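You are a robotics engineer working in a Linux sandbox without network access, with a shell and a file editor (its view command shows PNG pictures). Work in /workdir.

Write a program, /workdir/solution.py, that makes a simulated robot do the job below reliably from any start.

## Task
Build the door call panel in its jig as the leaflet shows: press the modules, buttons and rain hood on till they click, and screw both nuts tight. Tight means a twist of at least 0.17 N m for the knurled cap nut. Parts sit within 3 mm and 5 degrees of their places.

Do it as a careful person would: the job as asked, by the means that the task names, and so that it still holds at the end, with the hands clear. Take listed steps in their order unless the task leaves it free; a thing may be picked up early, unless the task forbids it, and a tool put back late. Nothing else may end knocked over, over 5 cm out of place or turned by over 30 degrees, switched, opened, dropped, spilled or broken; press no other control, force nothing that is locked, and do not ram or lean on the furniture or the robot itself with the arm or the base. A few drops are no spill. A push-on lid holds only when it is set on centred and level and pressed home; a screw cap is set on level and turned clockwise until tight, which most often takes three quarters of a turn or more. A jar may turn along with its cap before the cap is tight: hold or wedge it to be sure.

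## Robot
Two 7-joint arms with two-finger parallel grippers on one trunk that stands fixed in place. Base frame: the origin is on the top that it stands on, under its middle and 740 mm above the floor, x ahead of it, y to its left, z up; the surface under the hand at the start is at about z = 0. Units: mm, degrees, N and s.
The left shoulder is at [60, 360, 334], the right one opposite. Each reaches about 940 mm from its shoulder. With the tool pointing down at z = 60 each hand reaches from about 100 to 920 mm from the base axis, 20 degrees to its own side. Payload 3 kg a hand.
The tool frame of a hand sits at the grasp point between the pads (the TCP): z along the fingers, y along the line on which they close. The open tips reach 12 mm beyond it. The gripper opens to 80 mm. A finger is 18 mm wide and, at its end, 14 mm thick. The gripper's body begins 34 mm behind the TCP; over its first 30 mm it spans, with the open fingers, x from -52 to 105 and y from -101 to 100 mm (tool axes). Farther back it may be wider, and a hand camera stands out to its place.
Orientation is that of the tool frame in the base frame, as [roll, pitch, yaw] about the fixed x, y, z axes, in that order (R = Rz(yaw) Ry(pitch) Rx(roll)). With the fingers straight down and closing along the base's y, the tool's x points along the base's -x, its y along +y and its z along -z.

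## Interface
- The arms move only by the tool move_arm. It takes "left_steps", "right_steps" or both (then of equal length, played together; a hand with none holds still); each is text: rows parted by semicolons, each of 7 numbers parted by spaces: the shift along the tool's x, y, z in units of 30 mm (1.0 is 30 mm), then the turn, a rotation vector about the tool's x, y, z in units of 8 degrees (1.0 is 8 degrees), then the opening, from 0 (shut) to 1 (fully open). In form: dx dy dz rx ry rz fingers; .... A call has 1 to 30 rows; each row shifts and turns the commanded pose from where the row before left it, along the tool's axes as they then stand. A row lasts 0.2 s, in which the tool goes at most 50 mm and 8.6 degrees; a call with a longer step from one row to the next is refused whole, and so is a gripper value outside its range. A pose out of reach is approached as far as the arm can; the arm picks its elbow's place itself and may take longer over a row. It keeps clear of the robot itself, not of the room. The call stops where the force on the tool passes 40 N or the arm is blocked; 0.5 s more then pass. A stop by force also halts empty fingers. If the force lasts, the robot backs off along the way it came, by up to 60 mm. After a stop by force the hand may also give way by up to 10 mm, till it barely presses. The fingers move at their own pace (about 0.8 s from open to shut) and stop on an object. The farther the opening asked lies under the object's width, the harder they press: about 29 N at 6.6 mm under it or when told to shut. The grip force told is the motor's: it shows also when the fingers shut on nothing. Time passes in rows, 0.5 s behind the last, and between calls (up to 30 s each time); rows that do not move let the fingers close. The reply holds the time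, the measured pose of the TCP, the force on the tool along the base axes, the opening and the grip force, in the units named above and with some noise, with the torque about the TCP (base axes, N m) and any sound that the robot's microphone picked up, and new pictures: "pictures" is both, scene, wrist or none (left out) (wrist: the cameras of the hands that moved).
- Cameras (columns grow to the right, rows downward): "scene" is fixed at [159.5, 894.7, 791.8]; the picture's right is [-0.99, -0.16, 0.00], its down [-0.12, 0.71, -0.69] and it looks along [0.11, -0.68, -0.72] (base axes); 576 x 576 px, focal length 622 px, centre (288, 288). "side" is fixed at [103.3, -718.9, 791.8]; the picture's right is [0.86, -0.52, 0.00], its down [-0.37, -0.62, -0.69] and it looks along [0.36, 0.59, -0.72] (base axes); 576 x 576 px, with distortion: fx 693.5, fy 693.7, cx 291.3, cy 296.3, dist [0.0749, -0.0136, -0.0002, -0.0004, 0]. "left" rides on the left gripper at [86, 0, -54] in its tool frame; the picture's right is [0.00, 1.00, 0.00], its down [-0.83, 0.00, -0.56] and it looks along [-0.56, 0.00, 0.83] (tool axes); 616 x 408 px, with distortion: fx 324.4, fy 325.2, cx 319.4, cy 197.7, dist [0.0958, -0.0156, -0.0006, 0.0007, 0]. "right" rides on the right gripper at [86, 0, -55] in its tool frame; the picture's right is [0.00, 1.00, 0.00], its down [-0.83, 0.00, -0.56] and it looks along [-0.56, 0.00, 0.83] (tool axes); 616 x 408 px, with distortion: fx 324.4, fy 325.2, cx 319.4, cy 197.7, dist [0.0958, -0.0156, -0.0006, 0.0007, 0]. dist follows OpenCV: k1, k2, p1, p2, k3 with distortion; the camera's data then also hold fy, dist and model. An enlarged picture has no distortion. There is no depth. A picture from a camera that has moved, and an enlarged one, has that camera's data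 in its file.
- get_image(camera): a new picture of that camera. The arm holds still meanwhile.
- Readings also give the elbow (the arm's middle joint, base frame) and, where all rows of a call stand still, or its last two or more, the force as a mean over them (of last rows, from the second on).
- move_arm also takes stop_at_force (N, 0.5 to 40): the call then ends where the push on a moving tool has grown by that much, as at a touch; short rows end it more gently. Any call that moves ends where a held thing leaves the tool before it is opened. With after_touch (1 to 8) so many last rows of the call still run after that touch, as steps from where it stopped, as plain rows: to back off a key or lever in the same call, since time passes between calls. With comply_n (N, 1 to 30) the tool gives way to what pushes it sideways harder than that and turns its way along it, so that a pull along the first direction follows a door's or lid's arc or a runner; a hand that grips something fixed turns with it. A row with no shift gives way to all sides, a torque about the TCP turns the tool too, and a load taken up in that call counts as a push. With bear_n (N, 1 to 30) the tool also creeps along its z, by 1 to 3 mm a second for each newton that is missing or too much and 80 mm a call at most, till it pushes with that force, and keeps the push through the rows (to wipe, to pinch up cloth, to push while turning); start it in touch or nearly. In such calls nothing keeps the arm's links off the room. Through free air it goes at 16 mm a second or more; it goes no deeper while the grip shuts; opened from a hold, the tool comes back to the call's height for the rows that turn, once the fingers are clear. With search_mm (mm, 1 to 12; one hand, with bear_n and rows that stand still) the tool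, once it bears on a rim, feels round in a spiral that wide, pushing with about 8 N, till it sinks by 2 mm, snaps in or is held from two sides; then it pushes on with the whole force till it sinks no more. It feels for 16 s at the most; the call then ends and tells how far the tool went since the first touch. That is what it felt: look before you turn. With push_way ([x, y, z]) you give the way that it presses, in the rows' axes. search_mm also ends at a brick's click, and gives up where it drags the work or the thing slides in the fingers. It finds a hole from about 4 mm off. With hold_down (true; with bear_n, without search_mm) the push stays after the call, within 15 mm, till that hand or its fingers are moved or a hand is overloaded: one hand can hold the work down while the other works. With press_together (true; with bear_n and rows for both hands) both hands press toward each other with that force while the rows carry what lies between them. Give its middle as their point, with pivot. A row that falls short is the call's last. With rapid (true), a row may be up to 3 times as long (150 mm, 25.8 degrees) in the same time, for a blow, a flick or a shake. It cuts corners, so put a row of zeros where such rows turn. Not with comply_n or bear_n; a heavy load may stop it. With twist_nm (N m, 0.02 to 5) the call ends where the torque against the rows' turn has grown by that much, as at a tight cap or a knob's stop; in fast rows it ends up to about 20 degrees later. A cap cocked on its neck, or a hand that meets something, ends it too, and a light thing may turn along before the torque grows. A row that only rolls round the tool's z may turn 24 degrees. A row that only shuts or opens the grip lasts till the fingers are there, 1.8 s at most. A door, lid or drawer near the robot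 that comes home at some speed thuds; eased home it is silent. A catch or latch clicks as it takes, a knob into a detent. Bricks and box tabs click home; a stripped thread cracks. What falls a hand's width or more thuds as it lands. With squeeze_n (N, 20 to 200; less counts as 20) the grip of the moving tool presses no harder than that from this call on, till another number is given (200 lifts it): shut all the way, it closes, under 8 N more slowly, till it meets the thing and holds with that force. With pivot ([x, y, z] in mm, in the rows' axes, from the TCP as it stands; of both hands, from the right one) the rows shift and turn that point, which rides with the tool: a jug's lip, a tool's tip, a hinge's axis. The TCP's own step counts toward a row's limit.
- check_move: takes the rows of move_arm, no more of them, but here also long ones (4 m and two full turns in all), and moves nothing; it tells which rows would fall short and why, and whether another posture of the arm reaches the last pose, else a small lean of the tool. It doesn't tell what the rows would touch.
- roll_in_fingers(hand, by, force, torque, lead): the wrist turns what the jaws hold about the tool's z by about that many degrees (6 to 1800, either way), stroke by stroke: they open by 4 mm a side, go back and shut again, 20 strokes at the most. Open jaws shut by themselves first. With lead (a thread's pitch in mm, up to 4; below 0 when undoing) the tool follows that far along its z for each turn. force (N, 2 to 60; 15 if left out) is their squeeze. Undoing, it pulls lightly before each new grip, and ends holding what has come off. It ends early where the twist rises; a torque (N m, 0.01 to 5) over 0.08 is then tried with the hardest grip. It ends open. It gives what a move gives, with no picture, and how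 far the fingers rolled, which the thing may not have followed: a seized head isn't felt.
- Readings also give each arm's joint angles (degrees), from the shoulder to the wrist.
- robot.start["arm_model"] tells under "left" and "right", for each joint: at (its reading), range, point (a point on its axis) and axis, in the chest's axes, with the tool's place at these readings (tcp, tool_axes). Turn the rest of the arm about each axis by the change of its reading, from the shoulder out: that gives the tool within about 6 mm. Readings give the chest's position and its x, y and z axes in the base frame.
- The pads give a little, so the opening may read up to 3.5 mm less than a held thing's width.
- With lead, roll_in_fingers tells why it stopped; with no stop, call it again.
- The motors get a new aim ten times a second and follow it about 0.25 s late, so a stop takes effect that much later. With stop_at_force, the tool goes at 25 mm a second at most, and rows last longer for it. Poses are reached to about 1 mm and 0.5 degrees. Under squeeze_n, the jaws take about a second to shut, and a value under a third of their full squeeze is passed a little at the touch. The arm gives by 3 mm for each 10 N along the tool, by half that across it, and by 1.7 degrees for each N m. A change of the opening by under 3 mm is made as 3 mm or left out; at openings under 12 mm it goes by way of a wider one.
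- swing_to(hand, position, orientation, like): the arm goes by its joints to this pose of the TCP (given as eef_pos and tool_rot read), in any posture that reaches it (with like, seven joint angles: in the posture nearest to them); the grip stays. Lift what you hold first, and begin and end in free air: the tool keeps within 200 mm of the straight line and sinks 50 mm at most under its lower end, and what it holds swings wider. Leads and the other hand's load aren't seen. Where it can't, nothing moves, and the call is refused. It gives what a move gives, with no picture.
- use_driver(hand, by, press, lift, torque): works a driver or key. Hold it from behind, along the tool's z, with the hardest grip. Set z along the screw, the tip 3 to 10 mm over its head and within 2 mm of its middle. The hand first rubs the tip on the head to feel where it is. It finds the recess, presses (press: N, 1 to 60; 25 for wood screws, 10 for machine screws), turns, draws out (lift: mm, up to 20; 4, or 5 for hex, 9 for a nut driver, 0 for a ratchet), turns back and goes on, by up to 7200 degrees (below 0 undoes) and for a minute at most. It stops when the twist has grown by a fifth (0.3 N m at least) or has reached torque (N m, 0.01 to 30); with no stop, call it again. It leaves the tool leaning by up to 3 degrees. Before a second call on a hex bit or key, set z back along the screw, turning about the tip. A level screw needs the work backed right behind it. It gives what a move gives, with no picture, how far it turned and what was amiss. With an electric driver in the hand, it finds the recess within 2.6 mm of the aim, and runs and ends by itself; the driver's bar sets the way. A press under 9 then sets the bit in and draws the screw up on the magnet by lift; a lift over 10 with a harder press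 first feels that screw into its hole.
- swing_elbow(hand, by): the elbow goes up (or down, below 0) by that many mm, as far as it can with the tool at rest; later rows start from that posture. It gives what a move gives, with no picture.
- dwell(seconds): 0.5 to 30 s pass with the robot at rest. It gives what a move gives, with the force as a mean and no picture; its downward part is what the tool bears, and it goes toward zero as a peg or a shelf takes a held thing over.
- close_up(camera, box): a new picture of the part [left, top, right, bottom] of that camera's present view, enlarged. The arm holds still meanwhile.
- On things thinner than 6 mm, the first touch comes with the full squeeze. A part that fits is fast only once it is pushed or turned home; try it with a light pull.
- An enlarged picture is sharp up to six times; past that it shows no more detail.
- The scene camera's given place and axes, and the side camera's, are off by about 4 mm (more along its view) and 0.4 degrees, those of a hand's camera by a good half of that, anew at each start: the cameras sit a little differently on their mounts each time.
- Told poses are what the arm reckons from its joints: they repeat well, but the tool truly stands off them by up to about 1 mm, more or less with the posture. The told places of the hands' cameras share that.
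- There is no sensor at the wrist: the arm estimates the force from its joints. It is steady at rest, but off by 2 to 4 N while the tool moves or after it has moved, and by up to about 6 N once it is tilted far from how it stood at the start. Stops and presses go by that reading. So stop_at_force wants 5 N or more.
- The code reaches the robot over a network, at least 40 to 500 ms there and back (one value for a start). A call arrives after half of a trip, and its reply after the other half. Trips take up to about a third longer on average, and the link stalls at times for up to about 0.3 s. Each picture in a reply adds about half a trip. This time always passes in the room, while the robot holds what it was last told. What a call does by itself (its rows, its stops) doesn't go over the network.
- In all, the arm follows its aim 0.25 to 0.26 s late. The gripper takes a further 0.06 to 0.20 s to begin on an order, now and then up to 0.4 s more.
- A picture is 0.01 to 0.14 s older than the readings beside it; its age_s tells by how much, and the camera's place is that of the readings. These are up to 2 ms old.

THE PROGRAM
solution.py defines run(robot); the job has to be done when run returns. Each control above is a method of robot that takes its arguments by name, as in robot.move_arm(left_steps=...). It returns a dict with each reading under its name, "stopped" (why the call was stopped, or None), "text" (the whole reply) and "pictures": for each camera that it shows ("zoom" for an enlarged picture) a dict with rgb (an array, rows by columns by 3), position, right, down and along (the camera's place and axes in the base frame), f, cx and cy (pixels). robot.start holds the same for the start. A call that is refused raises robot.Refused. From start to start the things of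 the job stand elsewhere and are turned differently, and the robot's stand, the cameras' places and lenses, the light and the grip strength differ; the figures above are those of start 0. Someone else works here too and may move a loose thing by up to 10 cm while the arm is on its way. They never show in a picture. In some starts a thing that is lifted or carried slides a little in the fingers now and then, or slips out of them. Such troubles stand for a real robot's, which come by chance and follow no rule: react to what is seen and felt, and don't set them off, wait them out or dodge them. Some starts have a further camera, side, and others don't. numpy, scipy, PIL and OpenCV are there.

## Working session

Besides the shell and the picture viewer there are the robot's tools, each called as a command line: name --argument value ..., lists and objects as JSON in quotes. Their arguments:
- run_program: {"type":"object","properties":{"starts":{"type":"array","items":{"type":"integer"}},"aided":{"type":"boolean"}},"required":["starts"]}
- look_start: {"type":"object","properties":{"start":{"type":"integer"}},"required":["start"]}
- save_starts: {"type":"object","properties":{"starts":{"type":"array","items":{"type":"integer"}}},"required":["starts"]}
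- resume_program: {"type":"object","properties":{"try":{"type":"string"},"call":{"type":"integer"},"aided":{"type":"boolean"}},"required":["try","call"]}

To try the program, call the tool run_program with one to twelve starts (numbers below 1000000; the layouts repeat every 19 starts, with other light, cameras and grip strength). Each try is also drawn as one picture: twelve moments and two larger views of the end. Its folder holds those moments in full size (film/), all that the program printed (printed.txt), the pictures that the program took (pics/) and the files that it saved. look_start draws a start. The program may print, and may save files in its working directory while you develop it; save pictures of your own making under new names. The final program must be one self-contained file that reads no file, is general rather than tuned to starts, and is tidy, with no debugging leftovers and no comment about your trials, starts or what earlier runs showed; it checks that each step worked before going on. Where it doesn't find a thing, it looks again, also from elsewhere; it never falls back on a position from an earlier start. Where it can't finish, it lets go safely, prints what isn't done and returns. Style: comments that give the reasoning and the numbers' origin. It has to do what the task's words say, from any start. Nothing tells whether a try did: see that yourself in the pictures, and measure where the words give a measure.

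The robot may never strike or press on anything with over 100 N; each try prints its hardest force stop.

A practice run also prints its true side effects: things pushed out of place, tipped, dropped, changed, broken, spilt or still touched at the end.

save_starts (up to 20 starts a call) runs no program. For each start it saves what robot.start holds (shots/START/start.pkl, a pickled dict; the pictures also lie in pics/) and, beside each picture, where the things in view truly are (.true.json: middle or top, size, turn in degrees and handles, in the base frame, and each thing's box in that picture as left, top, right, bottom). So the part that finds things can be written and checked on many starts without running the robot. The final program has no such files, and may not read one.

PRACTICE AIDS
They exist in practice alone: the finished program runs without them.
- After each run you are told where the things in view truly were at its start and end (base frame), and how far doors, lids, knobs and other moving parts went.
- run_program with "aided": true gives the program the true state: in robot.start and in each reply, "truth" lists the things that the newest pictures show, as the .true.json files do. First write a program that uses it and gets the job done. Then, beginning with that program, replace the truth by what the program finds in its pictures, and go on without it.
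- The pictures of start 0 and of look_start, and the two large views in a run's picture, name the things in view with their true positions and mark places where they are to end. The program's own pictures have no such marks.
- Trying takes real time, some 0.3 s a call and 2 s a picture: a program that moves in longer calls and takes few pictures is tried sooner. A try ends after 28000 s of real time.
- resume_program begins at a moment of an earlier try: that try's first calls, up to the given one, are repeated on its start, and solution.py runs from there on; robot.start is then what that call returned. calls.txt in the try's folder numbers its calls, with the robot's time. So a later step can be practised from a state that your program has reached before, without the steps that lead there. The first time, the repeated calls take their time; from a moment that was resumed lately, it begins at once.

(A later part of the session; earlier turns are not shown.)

View /workdir/view/a.png

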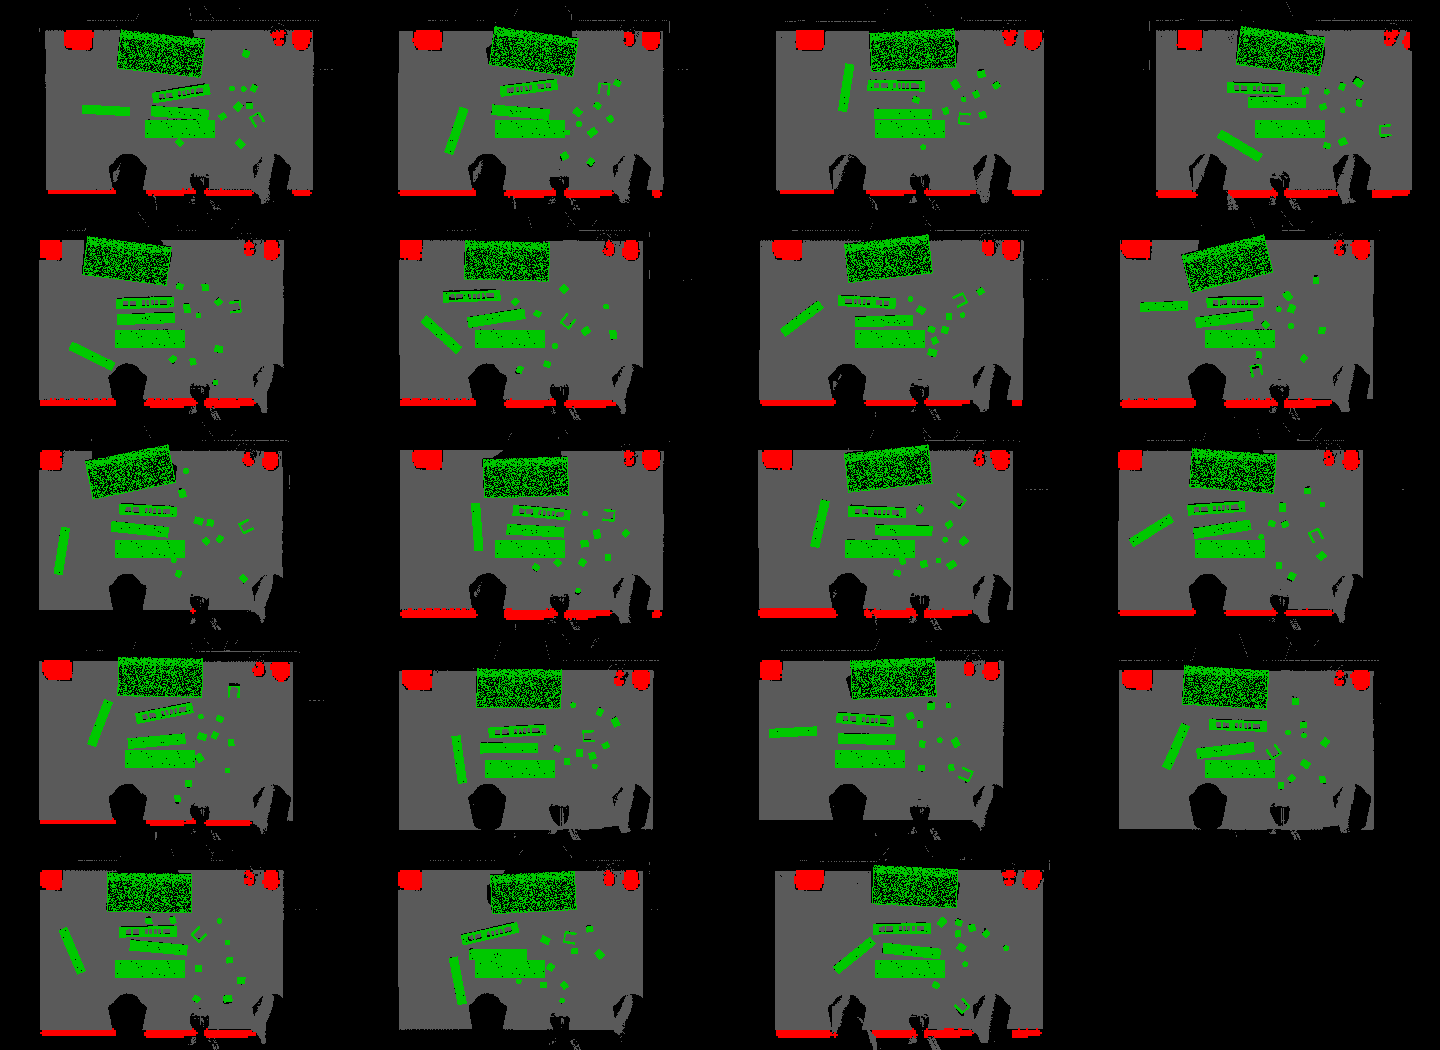

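View /workdir/view/b.png

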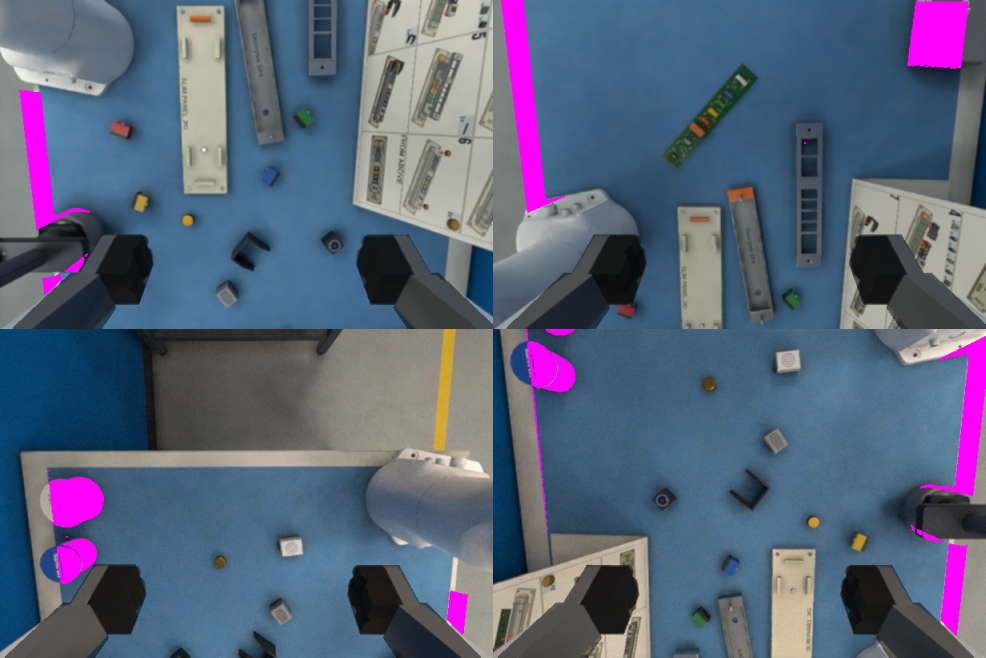

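```bash
cd /workdir && ls -la src tools && wc -l src/*.py && cat src/10_geometry.py src/20_shapes.py
```

```text
src:
total 80
drwxr-xr-x  2 agent agent  4096 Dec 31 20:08 .
drwxr-xr-x 10 agent agent  4096 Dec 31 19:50 ..
-rw-r--r--  1 agent agent  1734 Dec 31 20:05 10_geometry.py
-rw-r--r--  1 agent agent 14087 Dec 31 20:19 20_shapes.py
-rw-r--r--  1 agent agent  2178 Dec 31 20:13 25_colour.py
-rw-r--r--  1 agent agent  8734 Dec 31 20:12 30_fit.py
-rw-r--r--  1 agent agent  6996 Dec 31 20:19 35_search.py
-rw-r--r--  1 agent agent  6467 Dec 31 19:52 50_chain.py
-rw-r--r--  1 agent agent  6531 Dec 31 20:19 55_room.py
-rw-r--r--  1 agent agent 11017 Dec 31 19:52 60_arm.py

tools:
total 176
drwxr-xr-x  2 agent agent 4096 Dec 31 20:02 .
drwxr-xr-x 10 agent agent 4096 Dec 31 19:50 ..
-rw-r--r--  1 agent agent  707 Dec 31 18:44 b1.py
-rw-r--r--  1 agent agent  793 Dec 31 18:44 b2.py
-rw-r--r--  1 agent agent  741 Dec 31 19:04 b3.py
-rw-r--r--  1 agent agent  742 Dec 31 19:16 b4.py
-rw-r--r--  1 agent agent 1555 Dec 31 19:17 b5.py
-rw-r--r--  1 agent agent 3191 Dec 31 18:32 base.py
-rw-r--r--  1 agent agent 3879 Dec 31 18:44 bundle.py
-rw-r--r--  1 agent agent 1890 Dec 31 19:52 c1.py
-rw-r--r--  1 agent agent 1141 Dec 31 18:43 dev.py
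-rw-r--r--  1 agent agent  785 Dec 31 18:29 e1.py
-rw-r--r--  1 agent agent  918 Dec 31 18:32 e2.py
-rw-r--r--  1 agent agent 1199 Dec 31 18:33 e3.py
-rw-r--r--  1 agent agent 1458 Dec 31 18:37 e4.py
-rw-r--r--  1 agent agent 2633 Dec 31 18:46 e5.py
-rw-r--r--  1 agent agent 1443 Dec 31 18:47 e6.py
-rw-r--r--  1 agent agent 3382 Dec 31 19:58 fing.py
-rw-r--r--  1 agent agent  619 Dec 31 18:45 k1.py
-rw-r--r--  1 agent agent 1417 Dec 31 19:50 k2.py
-rw-r--r--  1 agent agent  527 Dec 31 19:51 k3.py
-rw-r--r--  1 agent agent 1239 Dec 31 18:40 kin0.py
-rw-r--r--  1 agent agent  915 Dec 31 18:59 layouts.py
-rw-r--r--  1 agent agent  458 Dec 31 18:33 ld.py
-rwxr-xr-x  1 agent agent  106 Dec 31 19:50 mk.sh
-rwxr-xr-x  1 agent agent   60 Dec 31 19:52 mk2.sh
-rw-r--r--  1 agent agent  540 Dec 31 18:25 mont.py
-rw-r--r--  1 agent agent 1691 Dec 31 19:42 p1.py
-rw-r--r--  1 agent agent 2694 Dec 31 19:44 p2.py
-rw-r--r--  1 agent agent 1674 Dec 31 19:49 p3.py
-rw-r--r--  1 agent agent  616 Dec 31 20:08 sv.py
-rw-r--r--  1 agent agent 2343 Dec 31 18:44 sweep.py
-rw-r--r--  1 agent agent  632 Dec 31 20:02 truthfit.py
-rw-r--r--  1 agent agent 2573 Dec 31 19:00 x1.py
-rw-r--r--  1 agent agent 1933 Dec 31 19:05 x2.py
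-rw-r--r--  1 agent agent 1433 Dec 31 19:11 x3.py
-rw-r--r--  1 agent agent  451 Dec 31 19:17 x4.py
-rw-r--r--  1 agent agent  709 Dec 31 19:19 x5.py
-rw-r--r--  1 agent agent  777 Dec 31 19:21 x6.py
-rw-r--r--  1 agent agent  840 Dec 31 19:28 x7.py
-rw-r--r--  1 agent agent  971 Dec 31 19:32 x8.py
-rw-r--r--  1 agent agent 5837 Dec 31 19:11 xa.py
-rw-r--r--  1 agent agent 3867 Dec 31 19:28 xb.py
   71 src/10_geometry.py
  313 src/20_shapes.py
   48 src/25_colour.py
  177 src/30_fit.py
  138 src/35_search.py
  127 src/50_chain.py
  129 src/55_room.py
  215 src/60_arm.py
 1218 total
import functools
import itertools
import math

import cv2
import numpy as np
from scipy import ndimage
from scipy.spatial import ConvexHull
from scipy.spatial.distance import cdist
from scipy.spatial.transform import Rotation


# ---------------------------------------------------------------------------------------------
# Poses: 4 x 4 matrices, in mm and degrees
# ---------------------------------------------------------------------------------------------

def shift(x=0.0, y=0.0, z=0.0):
    T = np.eye(4)
    T[:3, 3] = x, y, z
    return T


def turn(x=0.0, y=0.0, z=0.0):
    """The turn by a rotation vector."""
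    T = np.eye(4)
    T[:3, :3] = Rotation.from_rotvec([x, y, z], degrees=True).as_matrix()
    return T


def inverse(T):
    U = np.eye(4)
    U[:3, :3] = T[:3, :3].T
    U[:3, 3] = -T[:3, :3].T @ T[:3, 3]
    return U


def apply(T, points):
    return np.asarray(points, float) @ T[:3, :3].T + T[:3, 3]


def rotvec(T):
    return Rotation.from_matrix(T[:3, :3]).as_rotvec(degrees=True)


def nudge(T, step, centre=None):
    """T shifted by step[:3] and turned by step[3:] about a centre, both along the base axes."""
    centre = T[:3, 3] if centre is None else centre
    return shift(*(centre + step[:3])) @ turn(*step[3:]) @ shift(*-centre) @ T


def difference(A, B):
    """The nudge that takes pose A to pose B."""
    return np.r_[B[:3, 3] - A[:3, 3], rotvec(B @ inverse(A))]


def apart(A, B):
    """Distance and angle between two poses."""
    step = difference(A, B)
    return norm(step[:3]), norm(step[3:])


def norm(v):
    return float(np.linalg.norm(v))


def heading(v):
    return math.degrees(math.atan2(v[1], v[0]))


def on_table(x, y, yaw):
    return shift(x, y, 0) @ turn(z=yaw)


# ---------------------------------------------------------------------------------------------
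# Shapes of the things, measured in calibrated close-ups from several sides. x runs along the
# panel from its orange end, z = 0 is each thing's underside.
# ---------------------------------------------------------------------------------------------

# How each paint looks from above, once a picture is balanced so that the mat looks as given.
PAINTS = {
    'mat': (68, 102, 133), 'cream': (186, 179, 157), 'paper': (178, 173, 162),
    'white': (193, 190, 184), 'grey': (113, 113, 113), 'steel': (94, 100, 110),
    'black': (36, 36, 36), 'orange': (185, 95, 45), 'pcb': (25, 70, 38), 'brass': (150, 112, 22),
    'red': (160, 32, 32), 'yellow': (194, 155, 30), 'green': (35, 105, 52), 'blue': (30, 68, 142),
}


def rectangle(x0, x1, y0, y1, z):
    return [(x0, y0, z), (x1, y0, z), (x1, y1, z), (x0, y1, z)]


def circle(x, y, r, z, n=20):
    return [(x + r * math.cos(a), y + r * math.sin(a), z) for a in np.arange(n) * 2 * math.pi / n]


class Shape:
    """Coloured convex solids, and the lines that show on them as edges in a picture."""

    def __init__(self):
        self.solids, self.lines, self.pinches = [], [], []
        self.symmetries = [np.eye(4)]

    def solid(self, colour, corners):
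        self.solids.append((colour, np.array(corners, float)))

    def line(self, *points):
        self.lines += [np.array(pair, float) for pair in zip(points, points[1:])]

    def loop(self, points):
        self.line(*points, points[0])

    def box(self, colour, x0, x1, y0, y1, z0, z1, chamfer=0.0, edges='top sides'):
        """A box with its top edges chamfered; `edges` names those that show well."""
        (x0, x1), (y0, y1), c = sorted((x0, x1)), sorted((y0, y1)), chamfer
        foot, rim = rectangle(x0, x1, y0, y1, z0), rectangle(x0, x1, y0, y1, z1 - c)
        top = rectangle(x0 + c, x1 - c, y0 + c, y1 - c, z1)
        self.solid(colour, foot + rim + top)
        if 'top' in edges:
            self.loop(rim)
            if c:
                self.loop(top)
        if 'foot' in edges:
            self.loop(foot)
        if 'sides' in edges:
            for pair in zip(foot, rim):
                self.line(*pair)

    def peg(self, colour, x, y, r, z0, z1):
        self.solid(colour, circle(x, y, r, z0, 12) + circle(x, y, r, z1, 12))

    def pinch(self, axis, x0, x1, y0, y1, z0, z1, offsets=(0,), cost=0.0):
        """A block that the jaws can close on along x or y, at its middle or so far beside it."""
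        self.pinches.append((axis, np.array([[x0, y0, z0], [x1, y1, z1]]), offsets, cost))

    def finish(self, spacing):
        """Sample the lines and the faces, and keep each solid as its planes for ray casting."""
        points, tangents, owners = [], [], []
        for i, (a, b) in enumerate(self.lines):
            n = max(1, round(norm(b - a) / spacing))
            points += list(a + np.outer((np.arange(n) + 0.5) / n, b - a))
            tangents += [(b - a) / norm(b - a)] * n
            owners += [i] * n
        self.points, self.tangents, self.owners = map(np.array, (points, tangents, owners))
        hulls = [ConvexHull(corners) for _, corners in self.solids]
        self.planes = [np.unique(hull.equations.round(6), axis=0) for hull in hulls]
        self.corners = np.vstack([corners for _, corners in self.solids])
        self.low, self.high = self.corners.min(0), self.corners.max(0)
        self.middle = (self.low + self.high) / 2
        self.is_long = self.high[0] > 100

        rng, rows = np.random.default_rng(0), []
        for (paint, corners), hull in zip(self.solids, hulls):
            faces = corners[hull.simplices]
            areas = np.linalg.norm(np.cross(*(faces[:, 1:] - faces[:, :1]).swapaxes(0, 1)), axis=1) / 2
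            i = np.searchsorted(areas.cumsum(), np.arange(0, hull.area - 1e-6, 3 * spacing ** 2))
            spots = (rng.dirichlet([1, 1, 1], len(i))[..., None] * faces[i]).sum(1)
            rows.append(np.c_[spots, hull.equations[i, :3], [list(PAINTS).index(paint)] * len(i)])
        rows = rng.permutation(np.vstack(rows))      # so that any first few are a fair sample
        for planes in self.planes:
            outside = rows[:, :3] + 0.2 * rows[:, 3:6]
            rows = rows[(outside @ planes[:, :3].T + planes[:, 3]).max(1) > 0]
        self.skin, self.normals, self.paints = rows[:, :3], rows[:, 3:6], rows[:, 6].astype(int)
        self.bulk = np.vstack([self.skin, self.corners, self.points])
        return self

    def rests(self):
        """The ways to lie on the table, upright first, each with the middle over the origin."""
        rests = []
        for R in (np.eye(4), turn(y=90), turn(y=-90), turn(x=90), turn(x=-90), turn(x=180)):
            if not any(np.allclose((R @ S)[2], T[2] * [1, 1, 1, 0])
                       for S in self.symmetries for T in rests):
                x, y, _ = apply(R, self.middle)
                rests.append(shift(-x, -y, -apply(R, self.corners)[:, 2].min()) @ R)
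        return rests

    def hides(self, eye, points):
        """Which points a solid covers, seen from the eye (both in the shape's own frame)."""
        hidden = np.zeros(len(points), bool)
        for planes in self.planes:
            # The solids are shrunk a little, so that none hides its own edges.
            height = planes[:, :3] @ eye + planes[:, 3] + 0.08
            rate = (points - eye) @ planes[:, :3].T
            t = -height / np.where(np.abs(rate) < 1e-9, 1e-9, rate)
            enter = np.where(rate < -1e-9, t, 0).max(1)
            hidden |= enter < np.where(rate >= -1e-9, t, 1).min(1).clip(max=1)
        return hidden


def joined(items):
    """One shape for the edges of several (shape, pose) that move together."""
    s = Shape()
    s.points = np.vstack([apply(T, shape.points) for shape, T in items])
    s.tangents = np.vstack([shape.tangents @ T[:3, :3].T for shape, T in items])
    s.planes = [planes @ inverse(T) for shape, T in items for planes in shape.planes]
    s.middle = s.points.mean(0)
    return s


# Per module: its place along the panel, its length, its colour, and the length of its header.
MODULES = {
    'camera': (-98.5, 30, 'black', 12),
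    'speaker': (-60.5, 36, 'grey', 16),
    'red': (-8.5, 18, 'red', 20),
    'yellow': (13.5, 18, 'yellow', 20),
    'green': (35.5, 18, 'green', 20),
    'blue': (57.5, 18, 'blue', 20),
    'reader': (92.5, 40, 'white', 22),
}
STUD_X = 129.5
BLOCK_X = -29.5


def jig_shape():
    s = Shape()
    s.box('cream', -170.5, 170.5, -42.3, 42.3, 0, 10, 1.2, edges='')
    for a in (-1, 1):
        s.line((-168, 42.3 * a, 8.4), (168, 42.3 * a, 8.4))
        s.line((170.5 * a, -40, 8.4), (170.5 * a, 40, 8.4))
        profile = [(0, 10), (0, 15), (3, 18), (8, 18), (8, 10)]     # a stop, with its lead-in
        ends = [[((142.8 + d) * a, y, z) for d, z in profile] for y in (-18, 18)]
        s.solid('cream' if a > 0 else 'orange', ends[0] + ends[1])
        s.loop([ends[0][2], ends[0][3], ends[1][3], ends[1][2]])
        if a < 0:
            s.loop(rectangle(-142.8, -150.8, -18, 18, 10))
            s.line(ends[0][1], ends[1][1])
        for b in (-1, 1):
            ends = [[(x * a, (24.8 + d) * b, z) for d, z in profile] for x in (80, 115.2)]
            s.solid('cream', ends[0] + ends[1])
            s.line(ends[0][2], ends[0][3], ends[1][3], ends[1][2])
            s.line(ends[0][1], ends[1][1])
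            s.loop(circle(160.5 * a, 32.3 * b, 4.4, 10.5, 8))
    s.loop(circle(84.5, 0, 3.8, 13.5, 12))
    return s.finish(2.0)


def backplate_shape():
    s = Shape()
    s.box('grey', -142, 142, -24, 24, 0, 4, edges='')
    for a in (-1, 1):
        s.box('grey' if a > 0 else 'orange', 121 * a, 142 * a, -24, 24, 4, 16, edges='top')
        profile = [(0, 4), (0, 14.8), (1.2, 16), (3, 16), (3, 4)]     # a wall, with its lead-in
        s.solid('grey', [(x, (21 + d) * a, z) for d, z in profile for x in (-121, 121)])
        s.solid('grey', [((118 + d) * a, y, z) for d, z in profile for y in (-21, 21)])
        s.box('grey', -118, 118, 17 * a, 21 * a, 4, 10, edges='')
        for y, z in ((24, 16), (17, 10), (17, 4)):
            s.line((-118, y * a, z), (118, y * a, z))
        s.peg('grey', STUD_X * a, 0, 3, 16, 43)
        s.loop(circle(STUD_X * a, 0, 2, 43, 8))
    s.loop(rectangle(-119.2, 119.2, -22.2, 22.2, 16))
    s.loop(rectangle(-118, 118, -21, 21, 14.8))
    s.loop(circle(84.5, 0, 6, 4))
    s.line((BLOCK_X - 3, 21, 15), (BLOCK_X - 3, 17.7, 15), (BLOCK_X + 3, 17.7, 15),
           (BLOCK_X + 3, 21, 15))
    s.pinch('y', -142, 142, -24, 24, 0, 16, (0, -20, 20, -40, 40))
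    return s.finish(2.0)


def board_shape():
    s = Shape()
    s.box('pcb', -117.5, 117.5, -20.5, 20.5, 0, 1.6, edges='')
    for z in (0, 1.6):
        s.line((BLOCK_X + 4, 17, z), (BLOCK_X + 4, 20.5, z), (117.5, 20.5, z), (117.5, -20.5, z),
               (-117.5, -20.5, z), (-117.5, 20.5, z), (BLOCK_X - 4, 20.5, z), (BLOCK_X - 4, 17, z))
    s.box('orange', BLOCK_X - 6, BLOCK_X + 6, -14, 14, 1.6, 16.6, edges='top foot sides')
    for x, _, colour, length in MODULES.values():
        s.box(colour, x - 3.5, x + 3.5, -length / 2, length / 2, 1.6, 7.1, 1.5, 'top foot')
    s.pinch('y', BLOCK_X - 6, BLOCK_X + 6, -14, 14, 1.6, 16.6)
    s.pinch('x', BLOCK_X - 6, BLOCK_X + 6, -14, 14, 1.6, 16.6, cost=1.0)
    return s.finish(2.0)


def fascia_shape():
    s = Shape()
    bars = [-118]
    for x, length, _, _ in MODULES.values():
        window = [x - length / 2 - 0.75, x + length / 2 + 0.75]
        s.loop(rectangle(*window, -15.75, 15.75, 19.5))
        bars += window
    for x0, x1 in zip(bars[::2], bars[1::2] + [118]):
        s.box('steel', x0, x1, -15.75, 15.75, 17, 19.5, edges='')
    for a in (-1, 1):
        s.box('steel', -142, 142, 21.5 * a, 24 * a, 0, 17, edges='')
        s.box('steel', -118, 118, 15.75 * a, 24 * a, 17, 19.5, edges='')
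        s.box('steel', 118 * a, 142 * a, -24, 24, 0, 19.5, edges='top')
        s.line((-118, 24 * a, 19.5), (118, 24 * a, 19.5))
        s.line((-142, 24 * a, 17), (142, 24 * a, 17))
        s.loop(circle(STUD_X * a, 0, 3.6, 19.5, 16))
    s.pinch('y', -142, 142, -24, 24, 0, 19.5, (0, -20, 20, -40, 40))
    return s.finish(2.0)


def module_shape(name):
    _, length, colour, _ = MODULES[name]
    s, a = Shape(), length / 2
    s.symmetries.append(turn(z=180))
    s.box('black', -a, a, -15, 15, 0, 6, edges='top foot sides')
    s.box('pcb', -a, a, -15, 15, 6, 7.6, edges='top')
    s.box(colour, -a, a, -15, 15, 7.6, 25, 1.5)
    if name == 'camera':
        for r in (9, 11.5):
            s.loop(circle(0, 0, r, 25.5, 24))
    elif name == 'speaker':
        for i in range(-3, 4):
            half = 10.5 - abs(i)
            s.loop(rectangle(4.2 * i - 0.9, 4.2 * i + 0.9, -half, half, 25))
    elif name == 'reader':
        for r in (3, 4, 6.5, 7.5, 10.2, 11.2):
            s.loop(circle(0, 0, r, 25, 24))
    else:
        s.loop(circle(0, 0, 6.2, 25.3))
        for b in (-1, 1):
            s.loop(rectangle(-5.5, 5.5, 9.5 * b, 11.3 * b, 25))
        s.loop(rectangle(-4.8, 4.8, -11.3, 11.3, 0))
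    s.pinch('y', -a, a, -15, 15, 0, 23.5, (0, -a / 3, a / 3))
    s.pinch('x', -a, a, -15, 15, 0, 23.5, (0, -7, 7, -13, 13), cost=0.3)
    return s.finish(1.2)


def nut_shape():
    s = Shape()
    s.symmetries = [turn(z=a) for a in range(0, 360, 20)]
    s.solid('brass', circle(0, 0, 11.5, 0) + circle(0, 0, 11.5, 11.5) + circle(0, 0, 10, 13))
    for r, z in ((3, 0), (11.6, 0), (11.6, 11.5), (10, 13)):
        s.loop(circle(0, 0, r, z, 30))
    s.pinch('y', -5, 5, -11.3, 11.3, 0, 12)
    return s.finish(1.2)


def hood_shape():
    s = Shape()
    s.box('black', -27.5, -24.5, -27.5, 27.5, 0, 33, edges='')
    for z in (0, 33):
        s.line((-24.5, -24.5, z), (-24.5, 24.5, z))
        s.line((-27.5, -27.5, z), (-27.5, 27.5, z))
    for a in (-1, 1):
        profile = [(-27.5, 0), (27.5, 0), (27.5, 18), (2.5, 33), (-27.5, 33)]
        s.solid('black', [(x, y * a, z) for x, z in profile for y in (24.5, 27.5)])
        s.loop([(x, 27.5 * a, z) for x, z in profile])
        s.line(*[(max(x, -24.5), 24.5 * a, z) for x, z in profile])
        s.box('black', -24.5, 25.5, 20.5 * a, 24.5 * a, 9, 12, edges='')
        for z in (9, 12):
            s.line((-24.5, 20.5 * a, z), (25.5, 20.5 * a, z), (25.5, 24.5 * a, z))
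        for z in (0, 18):
            s.line((27.5, 24.5 * a, z), (27.5, 27.5 * a, z))
        s.pinch('y', -20, 6, 26 * a - 1.5, 26 * a + 1.5, 12, 33, (0, -7, 7), cost=2.5)
    s.pinch('y', -27.5, 14, -27.5, 27.5, 0, 33, (0, -10, 10))
    s.pinch('x', -27.5, -24.5, -20, 20, 12, 33, (0, -8, 8), cost=2.0)
    return s.finish(1.5)


def leaflet_shape():
    """A sheet that leans back at 60 degrees on its base plate; it faces -y."""
    s = Shape()
    ends = [[(x, 56.5, 265), (x, -96.5, 1), (x, 96.5, 1)] for x in (-210, 210)]
    s.solid('paper', ends[0] + ends[1])
    s.line(*ends[0])
    s.line(*ends[1])
    s.line(ends[0][1], ends[1][1])
    return s.finish(6.0)


def fingers_shape(gap):
    """The two fingers in the tool frame, with the straight edges of their black pads."""
    s = Shape()
    for side in (-1, 1):
        def at(x, y, z):
            return x, side * (gap / 2 + y), z
        s.solid('black', [at(x, y, z) for x in (-7.6, 9) for y in (0, 14.3) for z in (-6, 9.5)])
        s.solid('white', [at(x, y, z) for x in (-10, 10) for y, z in (
            (8.5, -6.1), (16, -6.1), (16, -34), (27, -34))])
        s.line(at(9, 9.45, 8), at(9, 9.45, -4.5))
        s.line(at(9, 14.3, 8), at(9, 14.3, -4.5))
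        s.line(at(9, 1.5, 9.5), at(9, 13.5, 9.5))
        s.line(at(-7.6, 1.5, -6), at(-7.6, 7, -6))
        s.line(at(-5, 8, -6), at(7, 8, -6))
    return s.finish(1.0)


SHAPES = {'jig': jig_shape(), 'backplate': backplate_shape(), 'board': board_shape(),
          'fascia': fascia_shape(), 'nut': nut_shape(), 'hood': hood_shape(),
          'leaflet': leaflet_shape(),
          **{name: module_shape(name) for name in MODULES}}
```

```bash
cd /workdir && cat src/25_colour.py | cut -c1-160 | head -80 && cat src/30_fit.py src/35_search.py
```

```text
# ---------------------------------------------------------------------------------------------
# Colours
# ---------------------------------------------------------------------------------------------

LEVEL = 4      # grey levels per cell of the colour table


def colour_table():
    """Per colour cell and paint: 1 if no paint explains the colour better, down to 0.

    Each paint is drawn many times as a picture may show it: shaded, under glare, and tinted.
    """
    rng, n, cells = np.random.default_rng(0), 60000, 256 // LEVEL
    densities = []
    for name, colour in PAINTS.items():
        side = rng.random(n) < 0.4
        shade = np.where(side, rng.uniform(0.3, 1.1, n), rng.normal(1, 0.12, n))
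        glare, tint = rng.exponential(35, n), rng.normal(1, 0.025, (n, 3))
        if name == 'mat':       # dull and level
            glare /= 3
        else:                   # side faces catch the mat's blue
            tint += np.outer(side * rng.random(n) * (1.1 - shade), [-0.3, 0, 0.3])
        if name == 'brass':     # a metal mirrors the lamp in its own colour
            shade, glare = np.exp(rng.uniform(-1.6, 2, n)), glare / 2
        white = rng.uniform(210, 255, (n, 1))     # where the camera clips, after balancing
        rgb = np.minimum(np.hypot(np.outer(shade, colour), glare[:, None]), white) * tint
        counts = np.histogramdd(rgb.clip(0, 255), cells, [(0, 256)] * 3)[0]
        densities.append(ndimage.gaussian_filter(counts / n, 3 / LEVEL))
    densities = np.stack(densities, -1).astype(np.float32)
    return np.sqrt(densities / (densities.max(-1, keepdims=True) + 2e-5))


COLOUR_TABLE = colour_table()


def mat_colour(rgb):
    """The usual colour of the mat in a picture; the wall is of a much deeper blue."""
    pixels = cv2.blur(rgb, (5, 5)).reshape(-1, 3)
    redness = pixels[:, 0] / (pixels[:, 2] + 1.0)
    return np.median(pixels[(redness > 0.25) & (redness < 0.74)], axis=0)


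def paint_maps(rgb, mat):
    """Rows x columns x paints: how well each pixel fits each paint."""
    balanced = rgb * (PAINTS['mat'] / mat)
    return COLOUR_TABLE[tuple((balanced.clip(0, 255) // LEVEL).astype(int).transpose(2, 0, 1))]


# ---------------------------------------------------------------------------------------------
# Fitting a shape's edges to pictures
# ---------------------------------------------------------------------------------------------

def camera_pose(picture):
    T = shift(*picture['position'])
    axes = np.column_stack([picture[key] for key in ('right', 'down', 'along')])
    T[:3, :3] = Rotation.from_matrix(axes).as_matrix()
    return T


class View:
    """An undistorted picture with its camera's pose (x right, y down, z along the view)."""

    def __init__(self, picture, mount=np.eye(4), mat=None):
        self.rgb = np.asarray(picture['rgb'])
        self.f = picture['f']
        self.centre = np.array([picture['cx'], picture['cy']]) - 0.5    # pixel middles at integers
        self.told = camera_pose(picture)
        self.pose = self.told @ mount
        self.mat = mat_colour(self.rgb) if mat is None else mat
        self.blockers = []      # (shape, pose) of what is known to stand in the picture
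        self.smooth = cv2.GaussianBlur(self.rgb.astype(np.float32), (0, 0), 0.8)

    def paints(self):
        return paint_maps(self.smooth, self.mat)

    @property
    def eye(self):
        return self.pose[:3, 3]

    def project(self, points):
        p = apply(inverse(self.pose), points)
        return self.f * p[..., :2] / np.maximum(p[..., 2:], 1.0) + self.centre

    def ground(self, uv, z=0.0):
        """Where the rays through some pixels meet a level plane."""
        rays = np.c_[(uv - self.centre) / self.f, np.ones(len(uv))] @ self.pose[:3, :3].T
        return self.eye + rays * (z - self.eye[2]) / np.minimum(rays[:, 2:], -0.05)

    def inside(self, uv, margin=0):
        rows, cols = self.rgb.shape[:2]
        return ((uv >= margin) & (uv <= np.array([cols, rows]) - 1 - margin)).all(-1)

    def covered(self, items, grow=1):
        """The pixels that some (shape, pose) take up."""
        mask = np.zeros(self.rgb.shape[:2], np.uint8)
        for shape, T in items:
            for _, corners in shape.solids:
                uv = self.project(apply(T, corners)).clip(-9000, 9000).round().astype(np.int32)
                cv2.fillConvexPoly(mask, cv2.convexHull(uv), 1)
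        return cv2.dilate(mask, None, iterations=grow) > 0

    def visible(self, shape, T):
        """Indices of the shape's edge points that this view shows."""
        points = apply(T, shape.points)
        index = np.flatnonzero(self.inside(self.project(points), 4))
        for other, U in [(shape, T), *self.blockers]:
            back = inverse(U)
            index = index[~other.hides(apply(back, self.eye), apply(back, points[index]))]
        return index


def sample(image, uv):
    """Bilinear samples of an image at an n x m x 2 array of pixel places."""
    uv = uv.astype(np.float32)
    return cv2.remap(image, uv[..., 0], uv[..., 1], cv2.INTER_LINEAR,
                     borderMode=cv2.BORDER_REPLICATE)


class Profiles:
    """The picture's edges that run beside a shape's edge points, up to `reach` mm off.

    Per point: `jacobian`, how a nudge of the shape about the centre moves it across its edge;
    `places` (mm across) and `strengths` (0 to 1) of the edges found that way, pixel by pixel.
    """

    def __init__(self, view, shape, T, index, reach, centre):
        points = apply(T, shape.points[index])
        uv = view.project(points)
        along = view.project(points + 0.1 * shape.tangents[index] @ T[:3, :3].T) - uv
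        self.scale = view.f / np.maximum((points - view.eye) @ view.pose[:3, 2], 1.0)   # px per mm
        length = np.linalg.norm(along, axis=1) + 1e-9
        along /= length[:, None]
        across = along[:, ::-1] * [-1, 1]
        slant = (across * (uv - view.centre)).sum(1, keepdims=True) / view.f
        direction = np.hstack([across, -slant]) @ view.pose[:3, :3].T
        self.jacobian = np.hstack([direction, np.cross(points - centre, direction) * math.pi / 180])

        n = int(np.clip(reach * self.scale.max(), 3, 120)) + 2
        steps = np.arange(-n, n + 1.0)
        grid = uv[:, None] + across[:, None] * steps[None, :, None]
        before, here, after = (sample(view.smooth, grid + k * along[:, None]) for k in (-2, 0, 2))
        profile = (before + here + after) / 3
        slope = np.linalg.norm(profile[:, 2:] - profile[:, :-2], axis=2) / 2
        # An edge that crosses the model's at a wide angle belongs to something else.
        lengthwise = np.linalg.norm(after - before, axis=2)[:, 2:-2] / 4
        left, peak, right = slope[:, :-2], slope[:, 1:-1], slope[:, 2:]
        is_peak = (peak > left) & (peak >= right) & (lengthwise < 0.7 * peak)
        is_peak &= (length > 0.02 * self.scale)[:, None]      # not seen end on
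        fraction = 0.5 * (left - right) / np.minimum(left - 2 * peak + right, -1e-9)
        self.places = (steps[2:-2] + is_peak * fraction) / self.scale[:, None]
        # Contrast makes an edge as strong in the shade as in the light; the offset keeps the
        # grain in black areas from counting. Grain gives up to 0.015, real edges 0.04 and more.
        contrast = peak / (profile[:, 2:-2].mean(2) + 25)
        self.strengths = is_peak * contrast ** 3 / (contrast ** 3 + 0.03 ** 3)

    def support(self, nudges, tolerance):
        """For each nudge, the number of points that then lie on an edge."""
        sigma = max(tolerance * self.scale.mean(), 0.9)
        table = ndimage.gaussian_filter1d(self.strengths, sigma, mode='constant')
        table = np.pad(np.minimum(table * sigma * math.sqrt(2 * math.pi), 1), ((0, 0), (1, 1)))
        column = (nudges @ self.jacobian.T) * self.scale + table.shape[1] / 2
        return table[np.arange(len(table)), column.clip(0, table.shape[1] - 1).astype(int)].sum(1)

    def nearest(self, tolerance):
        """Per point: the offset to the edges close by, a weight for it, and its support."""
        sigma = np.maximum(tolerance, 0.9 / self.scale)[:, None]
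        belief = self.strengths * np.exp(-0.5 * (self.places / sigma) ** 2)
        total = belief.sum(1)
        return (belief * self.places).sum(1) / (total + 1e-9), total / (total + 0.15), belief.max(1)


def fit_pose(shape, guess, views, freedom, axes=np.eye(4)):
    """Pull a guessed pose onto the pictures' edges.

    freedom: how far the pose is likely to be off the guess, along and about the given axes.
    Gives the pose and the share of the visible edge points that lie on a picture's edge.
    """
    basis = np.kron(np.eye(2), axes[:3, :3]) * freedom      # x is the nudge in these units
    centre = apply(guess, shape.middle)

    def pose(x):
        return nudge(guess, basis @ x, centre)

    def profiles(x, shown, reach):
        return [Profiles(view, shape, pose(x), index, reach, centre + (basis @ x)[:3])
                for view, index in shown]

    def showing(x, most):
        shown = [(view, view.visible(shape, pose(x))) for view in views]
        return [(view, i[::len(i) // most + 1]) for view, i in shown if len(i) >= 8]

    # Edges run side by side a millimetre or two apart, so the whole range is searched first:
    # the best of many random nudges breed ever closer ones.
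    rng, shown = np.random.default_rng(0), showing(np.zeros(6), 250)
    if not shown:
        return guess, 0.0
    moves = np.vstack([p.jacobian for p in profiles(np.zeros(6), shown, 0)]) @ basis
    effect = np.sqrt(np.square(moves).mean(0)) + 1e-6
    tolerance, count = norm(effect), len(moves)
    found = profiles(np.zeros(6), shown, 3 * tolerance)
    x = np.vstack([np.zeros(6), rng.normal(0, 1, (1500, 6))])
    for tolerance in tolerance / np.array([4, 7, 12, 20]):
        merit = sum(p.support(x @ basis.T, tolerance) for p in found) / count
        best = x[np.argsort(0.004 * np.square(x).sum(1) - merit)[:40]]
        steps = rng.normal(0, 1, (20, *best.shape)) * np.minimum(tolerance / effect, 0.5)
        x = np.vstack([best, *(best + steps)])

    x = best[0]
    for tolerance in (max(2 * tolerance, 0.4), max(tolerance, 0.25), 0.2):
        shown = showing(x, 500)
        if not shown:
            return guess, 0.0
        for _ in range(3):
            A, b, support = np.eye(6), -x, []
            for p in profiles(x, shown, 2.5 * tolerance):
                offset, weight, seen = p.nearest(tolerance)
                # Neighbouring points share their errors, so each counts for less than one.
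                J, weight = p.jacobian @ basis, weight / (0.3 + 2 * tolerance) ** 2
                A, b = A + J.T @ (J * weight[:, None]), b + J.T @ (weight * offset)
                support.append(seen)
            x = x + np.linalg.solve(A, b)
    return pose(x), float(np.concatenate(support).mean())


# ---------------------------------------------------------------------------------------------
# Searching a picture for a shape
# ---------------------------------------------------------------------------------------------

def paint_template(shape, rest, rim):
    """Sample points of a resting shape: rows of place, normal and paint, in its own frame.

    A rim of mat, so many mm outside the shape, keeps it from matching inside something larger.
    """
    rows = np.c_[shape.skin, shape.normals, shape.paints][shape.normals @ rest[2, :3] > -0.5]
    # Small patches of another paint tell the ends apart, so they get more than their share.
    groups = [rows[rows[:, 6] == paint] for paint in np.unique(rows[:, 6])]
    rows = [group[:min(90, int(2.5 * len(group) ** 0.5))] for group in groups]
    if rim:
        corners = apply(rest, shape.corners)
        (a, b, _), height = corners.max(0) + rim, corners[:, 2].max()
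        for t in np.linspace(-0.9, 0.9, 12):
            for x, y in ((1, t), (-1, t), (t, 1), (t, -1)):
                # With this normal the point faces the eye unless the shape stands before it.
                normal = np.array([int(x) * min(height, 25), int(y) * min(height, 25), rim])
                rows.append([np.r_[apply(inverse(rest), (a * x, b * y, 0)),
                                   normal @ rest[:3, :3] / (2 * rim), 0]])
    return np.vstack(rows).astype(np.float32)


def paint_scores(view, maps, template, poses, doubt=1.0):
    """For each pose, the share of the template's points that show in their paint.

    Points that are hidden or outside the picture get 0.3, and count with the weight `doubt`.
    """
    lens = np.array([[view.f, 0, view.centre[0] + 1.5], [0, view.f, view.centre[1] + 1.5], [0, 0, 1]])
    places = np.c_[template[:, :3], np.ones(len(template), np.float32)].T
    rows, cols, _ = maps.shape
    scores = []
    for T in np.array_split(poses, len(poses) // 2000 + 1):
        p = (lens @ (inverse(view.pose) @ T)[:, :3]).astype(np.float32).reshape(-1, 4) @ places
        depth = np.maximum(p[2::3], 1)
        u = (p[0::3] / depth).clip(0, cols - 1).astype(np.int32)
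        v = (p[1::3] / depth).clip(0, rows - 1).astype(np.int32)
        sight = np.einsum('nij,ni->nj', T[:, :3, :3], view.eye - T[:, :3, 3]).astype(np.float32)
        facing = np.maximum(sight @ template[:, 3:6].T, 0)
        fits = maps.ravel()[(v * cols + u) * len(PAINTS) + template[:, 6].astype(np.int32)]
        facing[fits < 0] *= doubt
        scores.append((np.abs(fits) * facing).sum(1) / (facing.sum(1) + 1e-6))
    return np.concatenate(scores)


def open_maps(view):
    """The paint maps with a border; it and the view's blockers are marked by a minus sign."""
    maps = np.where(view.covered(view.blockers)[..., None], -0.3, view.paints)
    return np.pad(maps, ((1, 1), (1, 1), (0, 0)), constant_values=-0.3)


def level_steps(steps):
    """Poses from rows of x, y and yaw."""
    T = np.tile(np.eye(4), (len(steps), 1, 1))
    c, s = np.cos(np.radians(steps[:, 2])), np.sin(np.radians(steps[:, 2]))
    T[:, 0, 0], T[:, 0, 1], T[:, 1, 0], T[:, 1, 1], T[:, :2, 3] = c, -s, s, c, steps[:, :2]
    return T


def paint_search(view, maps, shape, rest, spots, pitch, count):
    """The best few (score, pose) of a resting shape over spots that lie `pitch` apart."""
    template = paint_template(shape, rest, 0.7 * pitch)
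    reach = np.linalg.norm(apply(rest, shape.corners)[:, :2], axis=1).max()
    twist = min(30, math.degrees(1.5 * pitch / reach))
    turns = len(shape.symmetries) if abs(rest[2, 2]) > 0.9 else 1
    yaws = np.arange(0, 360 / turns, twist)
    steps = np.c_[np.repeat(spots[:, :2], len(yaws), 0), np.tile(yaws, len(spots))]

    def rate(steps):
        return paint_scores(view, maps, template, level_steps(steps) @ rest)

    def distinct(steps, scores, count):
        kept = []
        while len(kept) < count and scores.max(initial=0) > 0:
            kept.append(scores.argmax())
            off = steps - steps[kept[-1]]
            turned = np.abs((off[:, 2] * turns + 180) % 360 - 180) / turns
            scores = np.where((np.hypot(*off[:, :2].T) < reach / 2) & (turned < 35), 0, scores)
        return kept

    steps = steps[distinct(steps, rate(steps), 5 * count)]
    if not len(steps):
        return []
    around = np.array(list(itertools.product((0, -1, 1), repeat=3))) * [pitch, pitch, twist]
    for scale in (0.7, 0.5, 0.3, 0.15):
        tried = steps[:, None] + scale * around
        scores = rate(tried.reshape(-1, 3)).reshape(len(steps), -1)
        steps, scores = tried[np.arange(len(steps)), scores.argmax(1)], scores.max(1)
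    return [(scores[i], level_steps(steps)[i] @ rest) for i in distinct(steps, scores, count)]


def lying(shape, error):
    """The freedom of a thing on the table whose ends are known to so many mm."""
    return [error, error, 0.5, 0.1, 0.1, min(120 * error / np.ptp(shape.corners, axis=0).max(), 8)]


def confirm(view, maps, shape, guess, rest):
    """Fit a guess to the edges; gives (score, pose), where paint and edges must both agree."""
    T, support = fit_pose(shape, guess, [view], lying(shape, 2.5))
    paint = paint_scores(view, maps, paint_template(shape, rest, 4), T[None])[0]
    return paint * (1 + support) / 2, T


def oddness(shape, rest):
    """Things mostly lie as low as they can, and seldom upside down."""
    heights = [apply(T, shape.corners)[:, 2].max() for T in (rest, *shape.rests)]
    return 0.005 * (heights[0] - min(heights)) + 0.12 * (rest[2, 2] < -0.5)


def identify(view, kinds, spots, pitch, rests=slice(None)):
    """What may lie at some spots: (score, kind, pose) for the likeliest few, the best first."""
    maps = open_maps(view)
    rough = [(score - oddness(SHAPES[kind], rest), kind, rest, T)
             for kind in kinds for rest in SHAPES[kind].rests[rests]
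             for score, T in paint_search(view, maps, SHAPES[kind], rest, spots, pitch, 2)]
    rough.sort(key=lambda entry: -entry[0])
    found = []
    for rank, (_, kind, rest, guess) in enumerate(rough[:10]):
        shape = SHAPES[kind]
        # Paint tells little of a thing's turn, so the best guesses are tried turned too.
        yaws = (0, 180) if shape.is_long else (0, -22, 22, 45, -90, 90, 180)
        for yaw in yaws if rank < 2 else (0,):
            turned = nudge(guess, np.r_[0, 0, 0, 0, 0, yaw], apply(guess, shape.middle))
            score, T = confirm(view, maps, shape, turned, rest)
            found.append((score - oddness(shape, rest), kind, T))
    return sorted(found, key=lambda entry: -entry[0])


def fit_mount(view):
    """How a hand's camera truly sits, from where its own fingertips show in a picture."""
    fingers, tool = view.blockers.pop()
    # Mounts are off by about 1.5 mm across the view, 2.5 mm along it, and 0.2 degrees.
    seen, support = fit_pose(fingers, tool, [view], [2, 2, 3, 0.2, 0.2, 0.2], view.pose)
    return inverse(view.told) @ tool @ inverse(seen) @ view.pose, support
```

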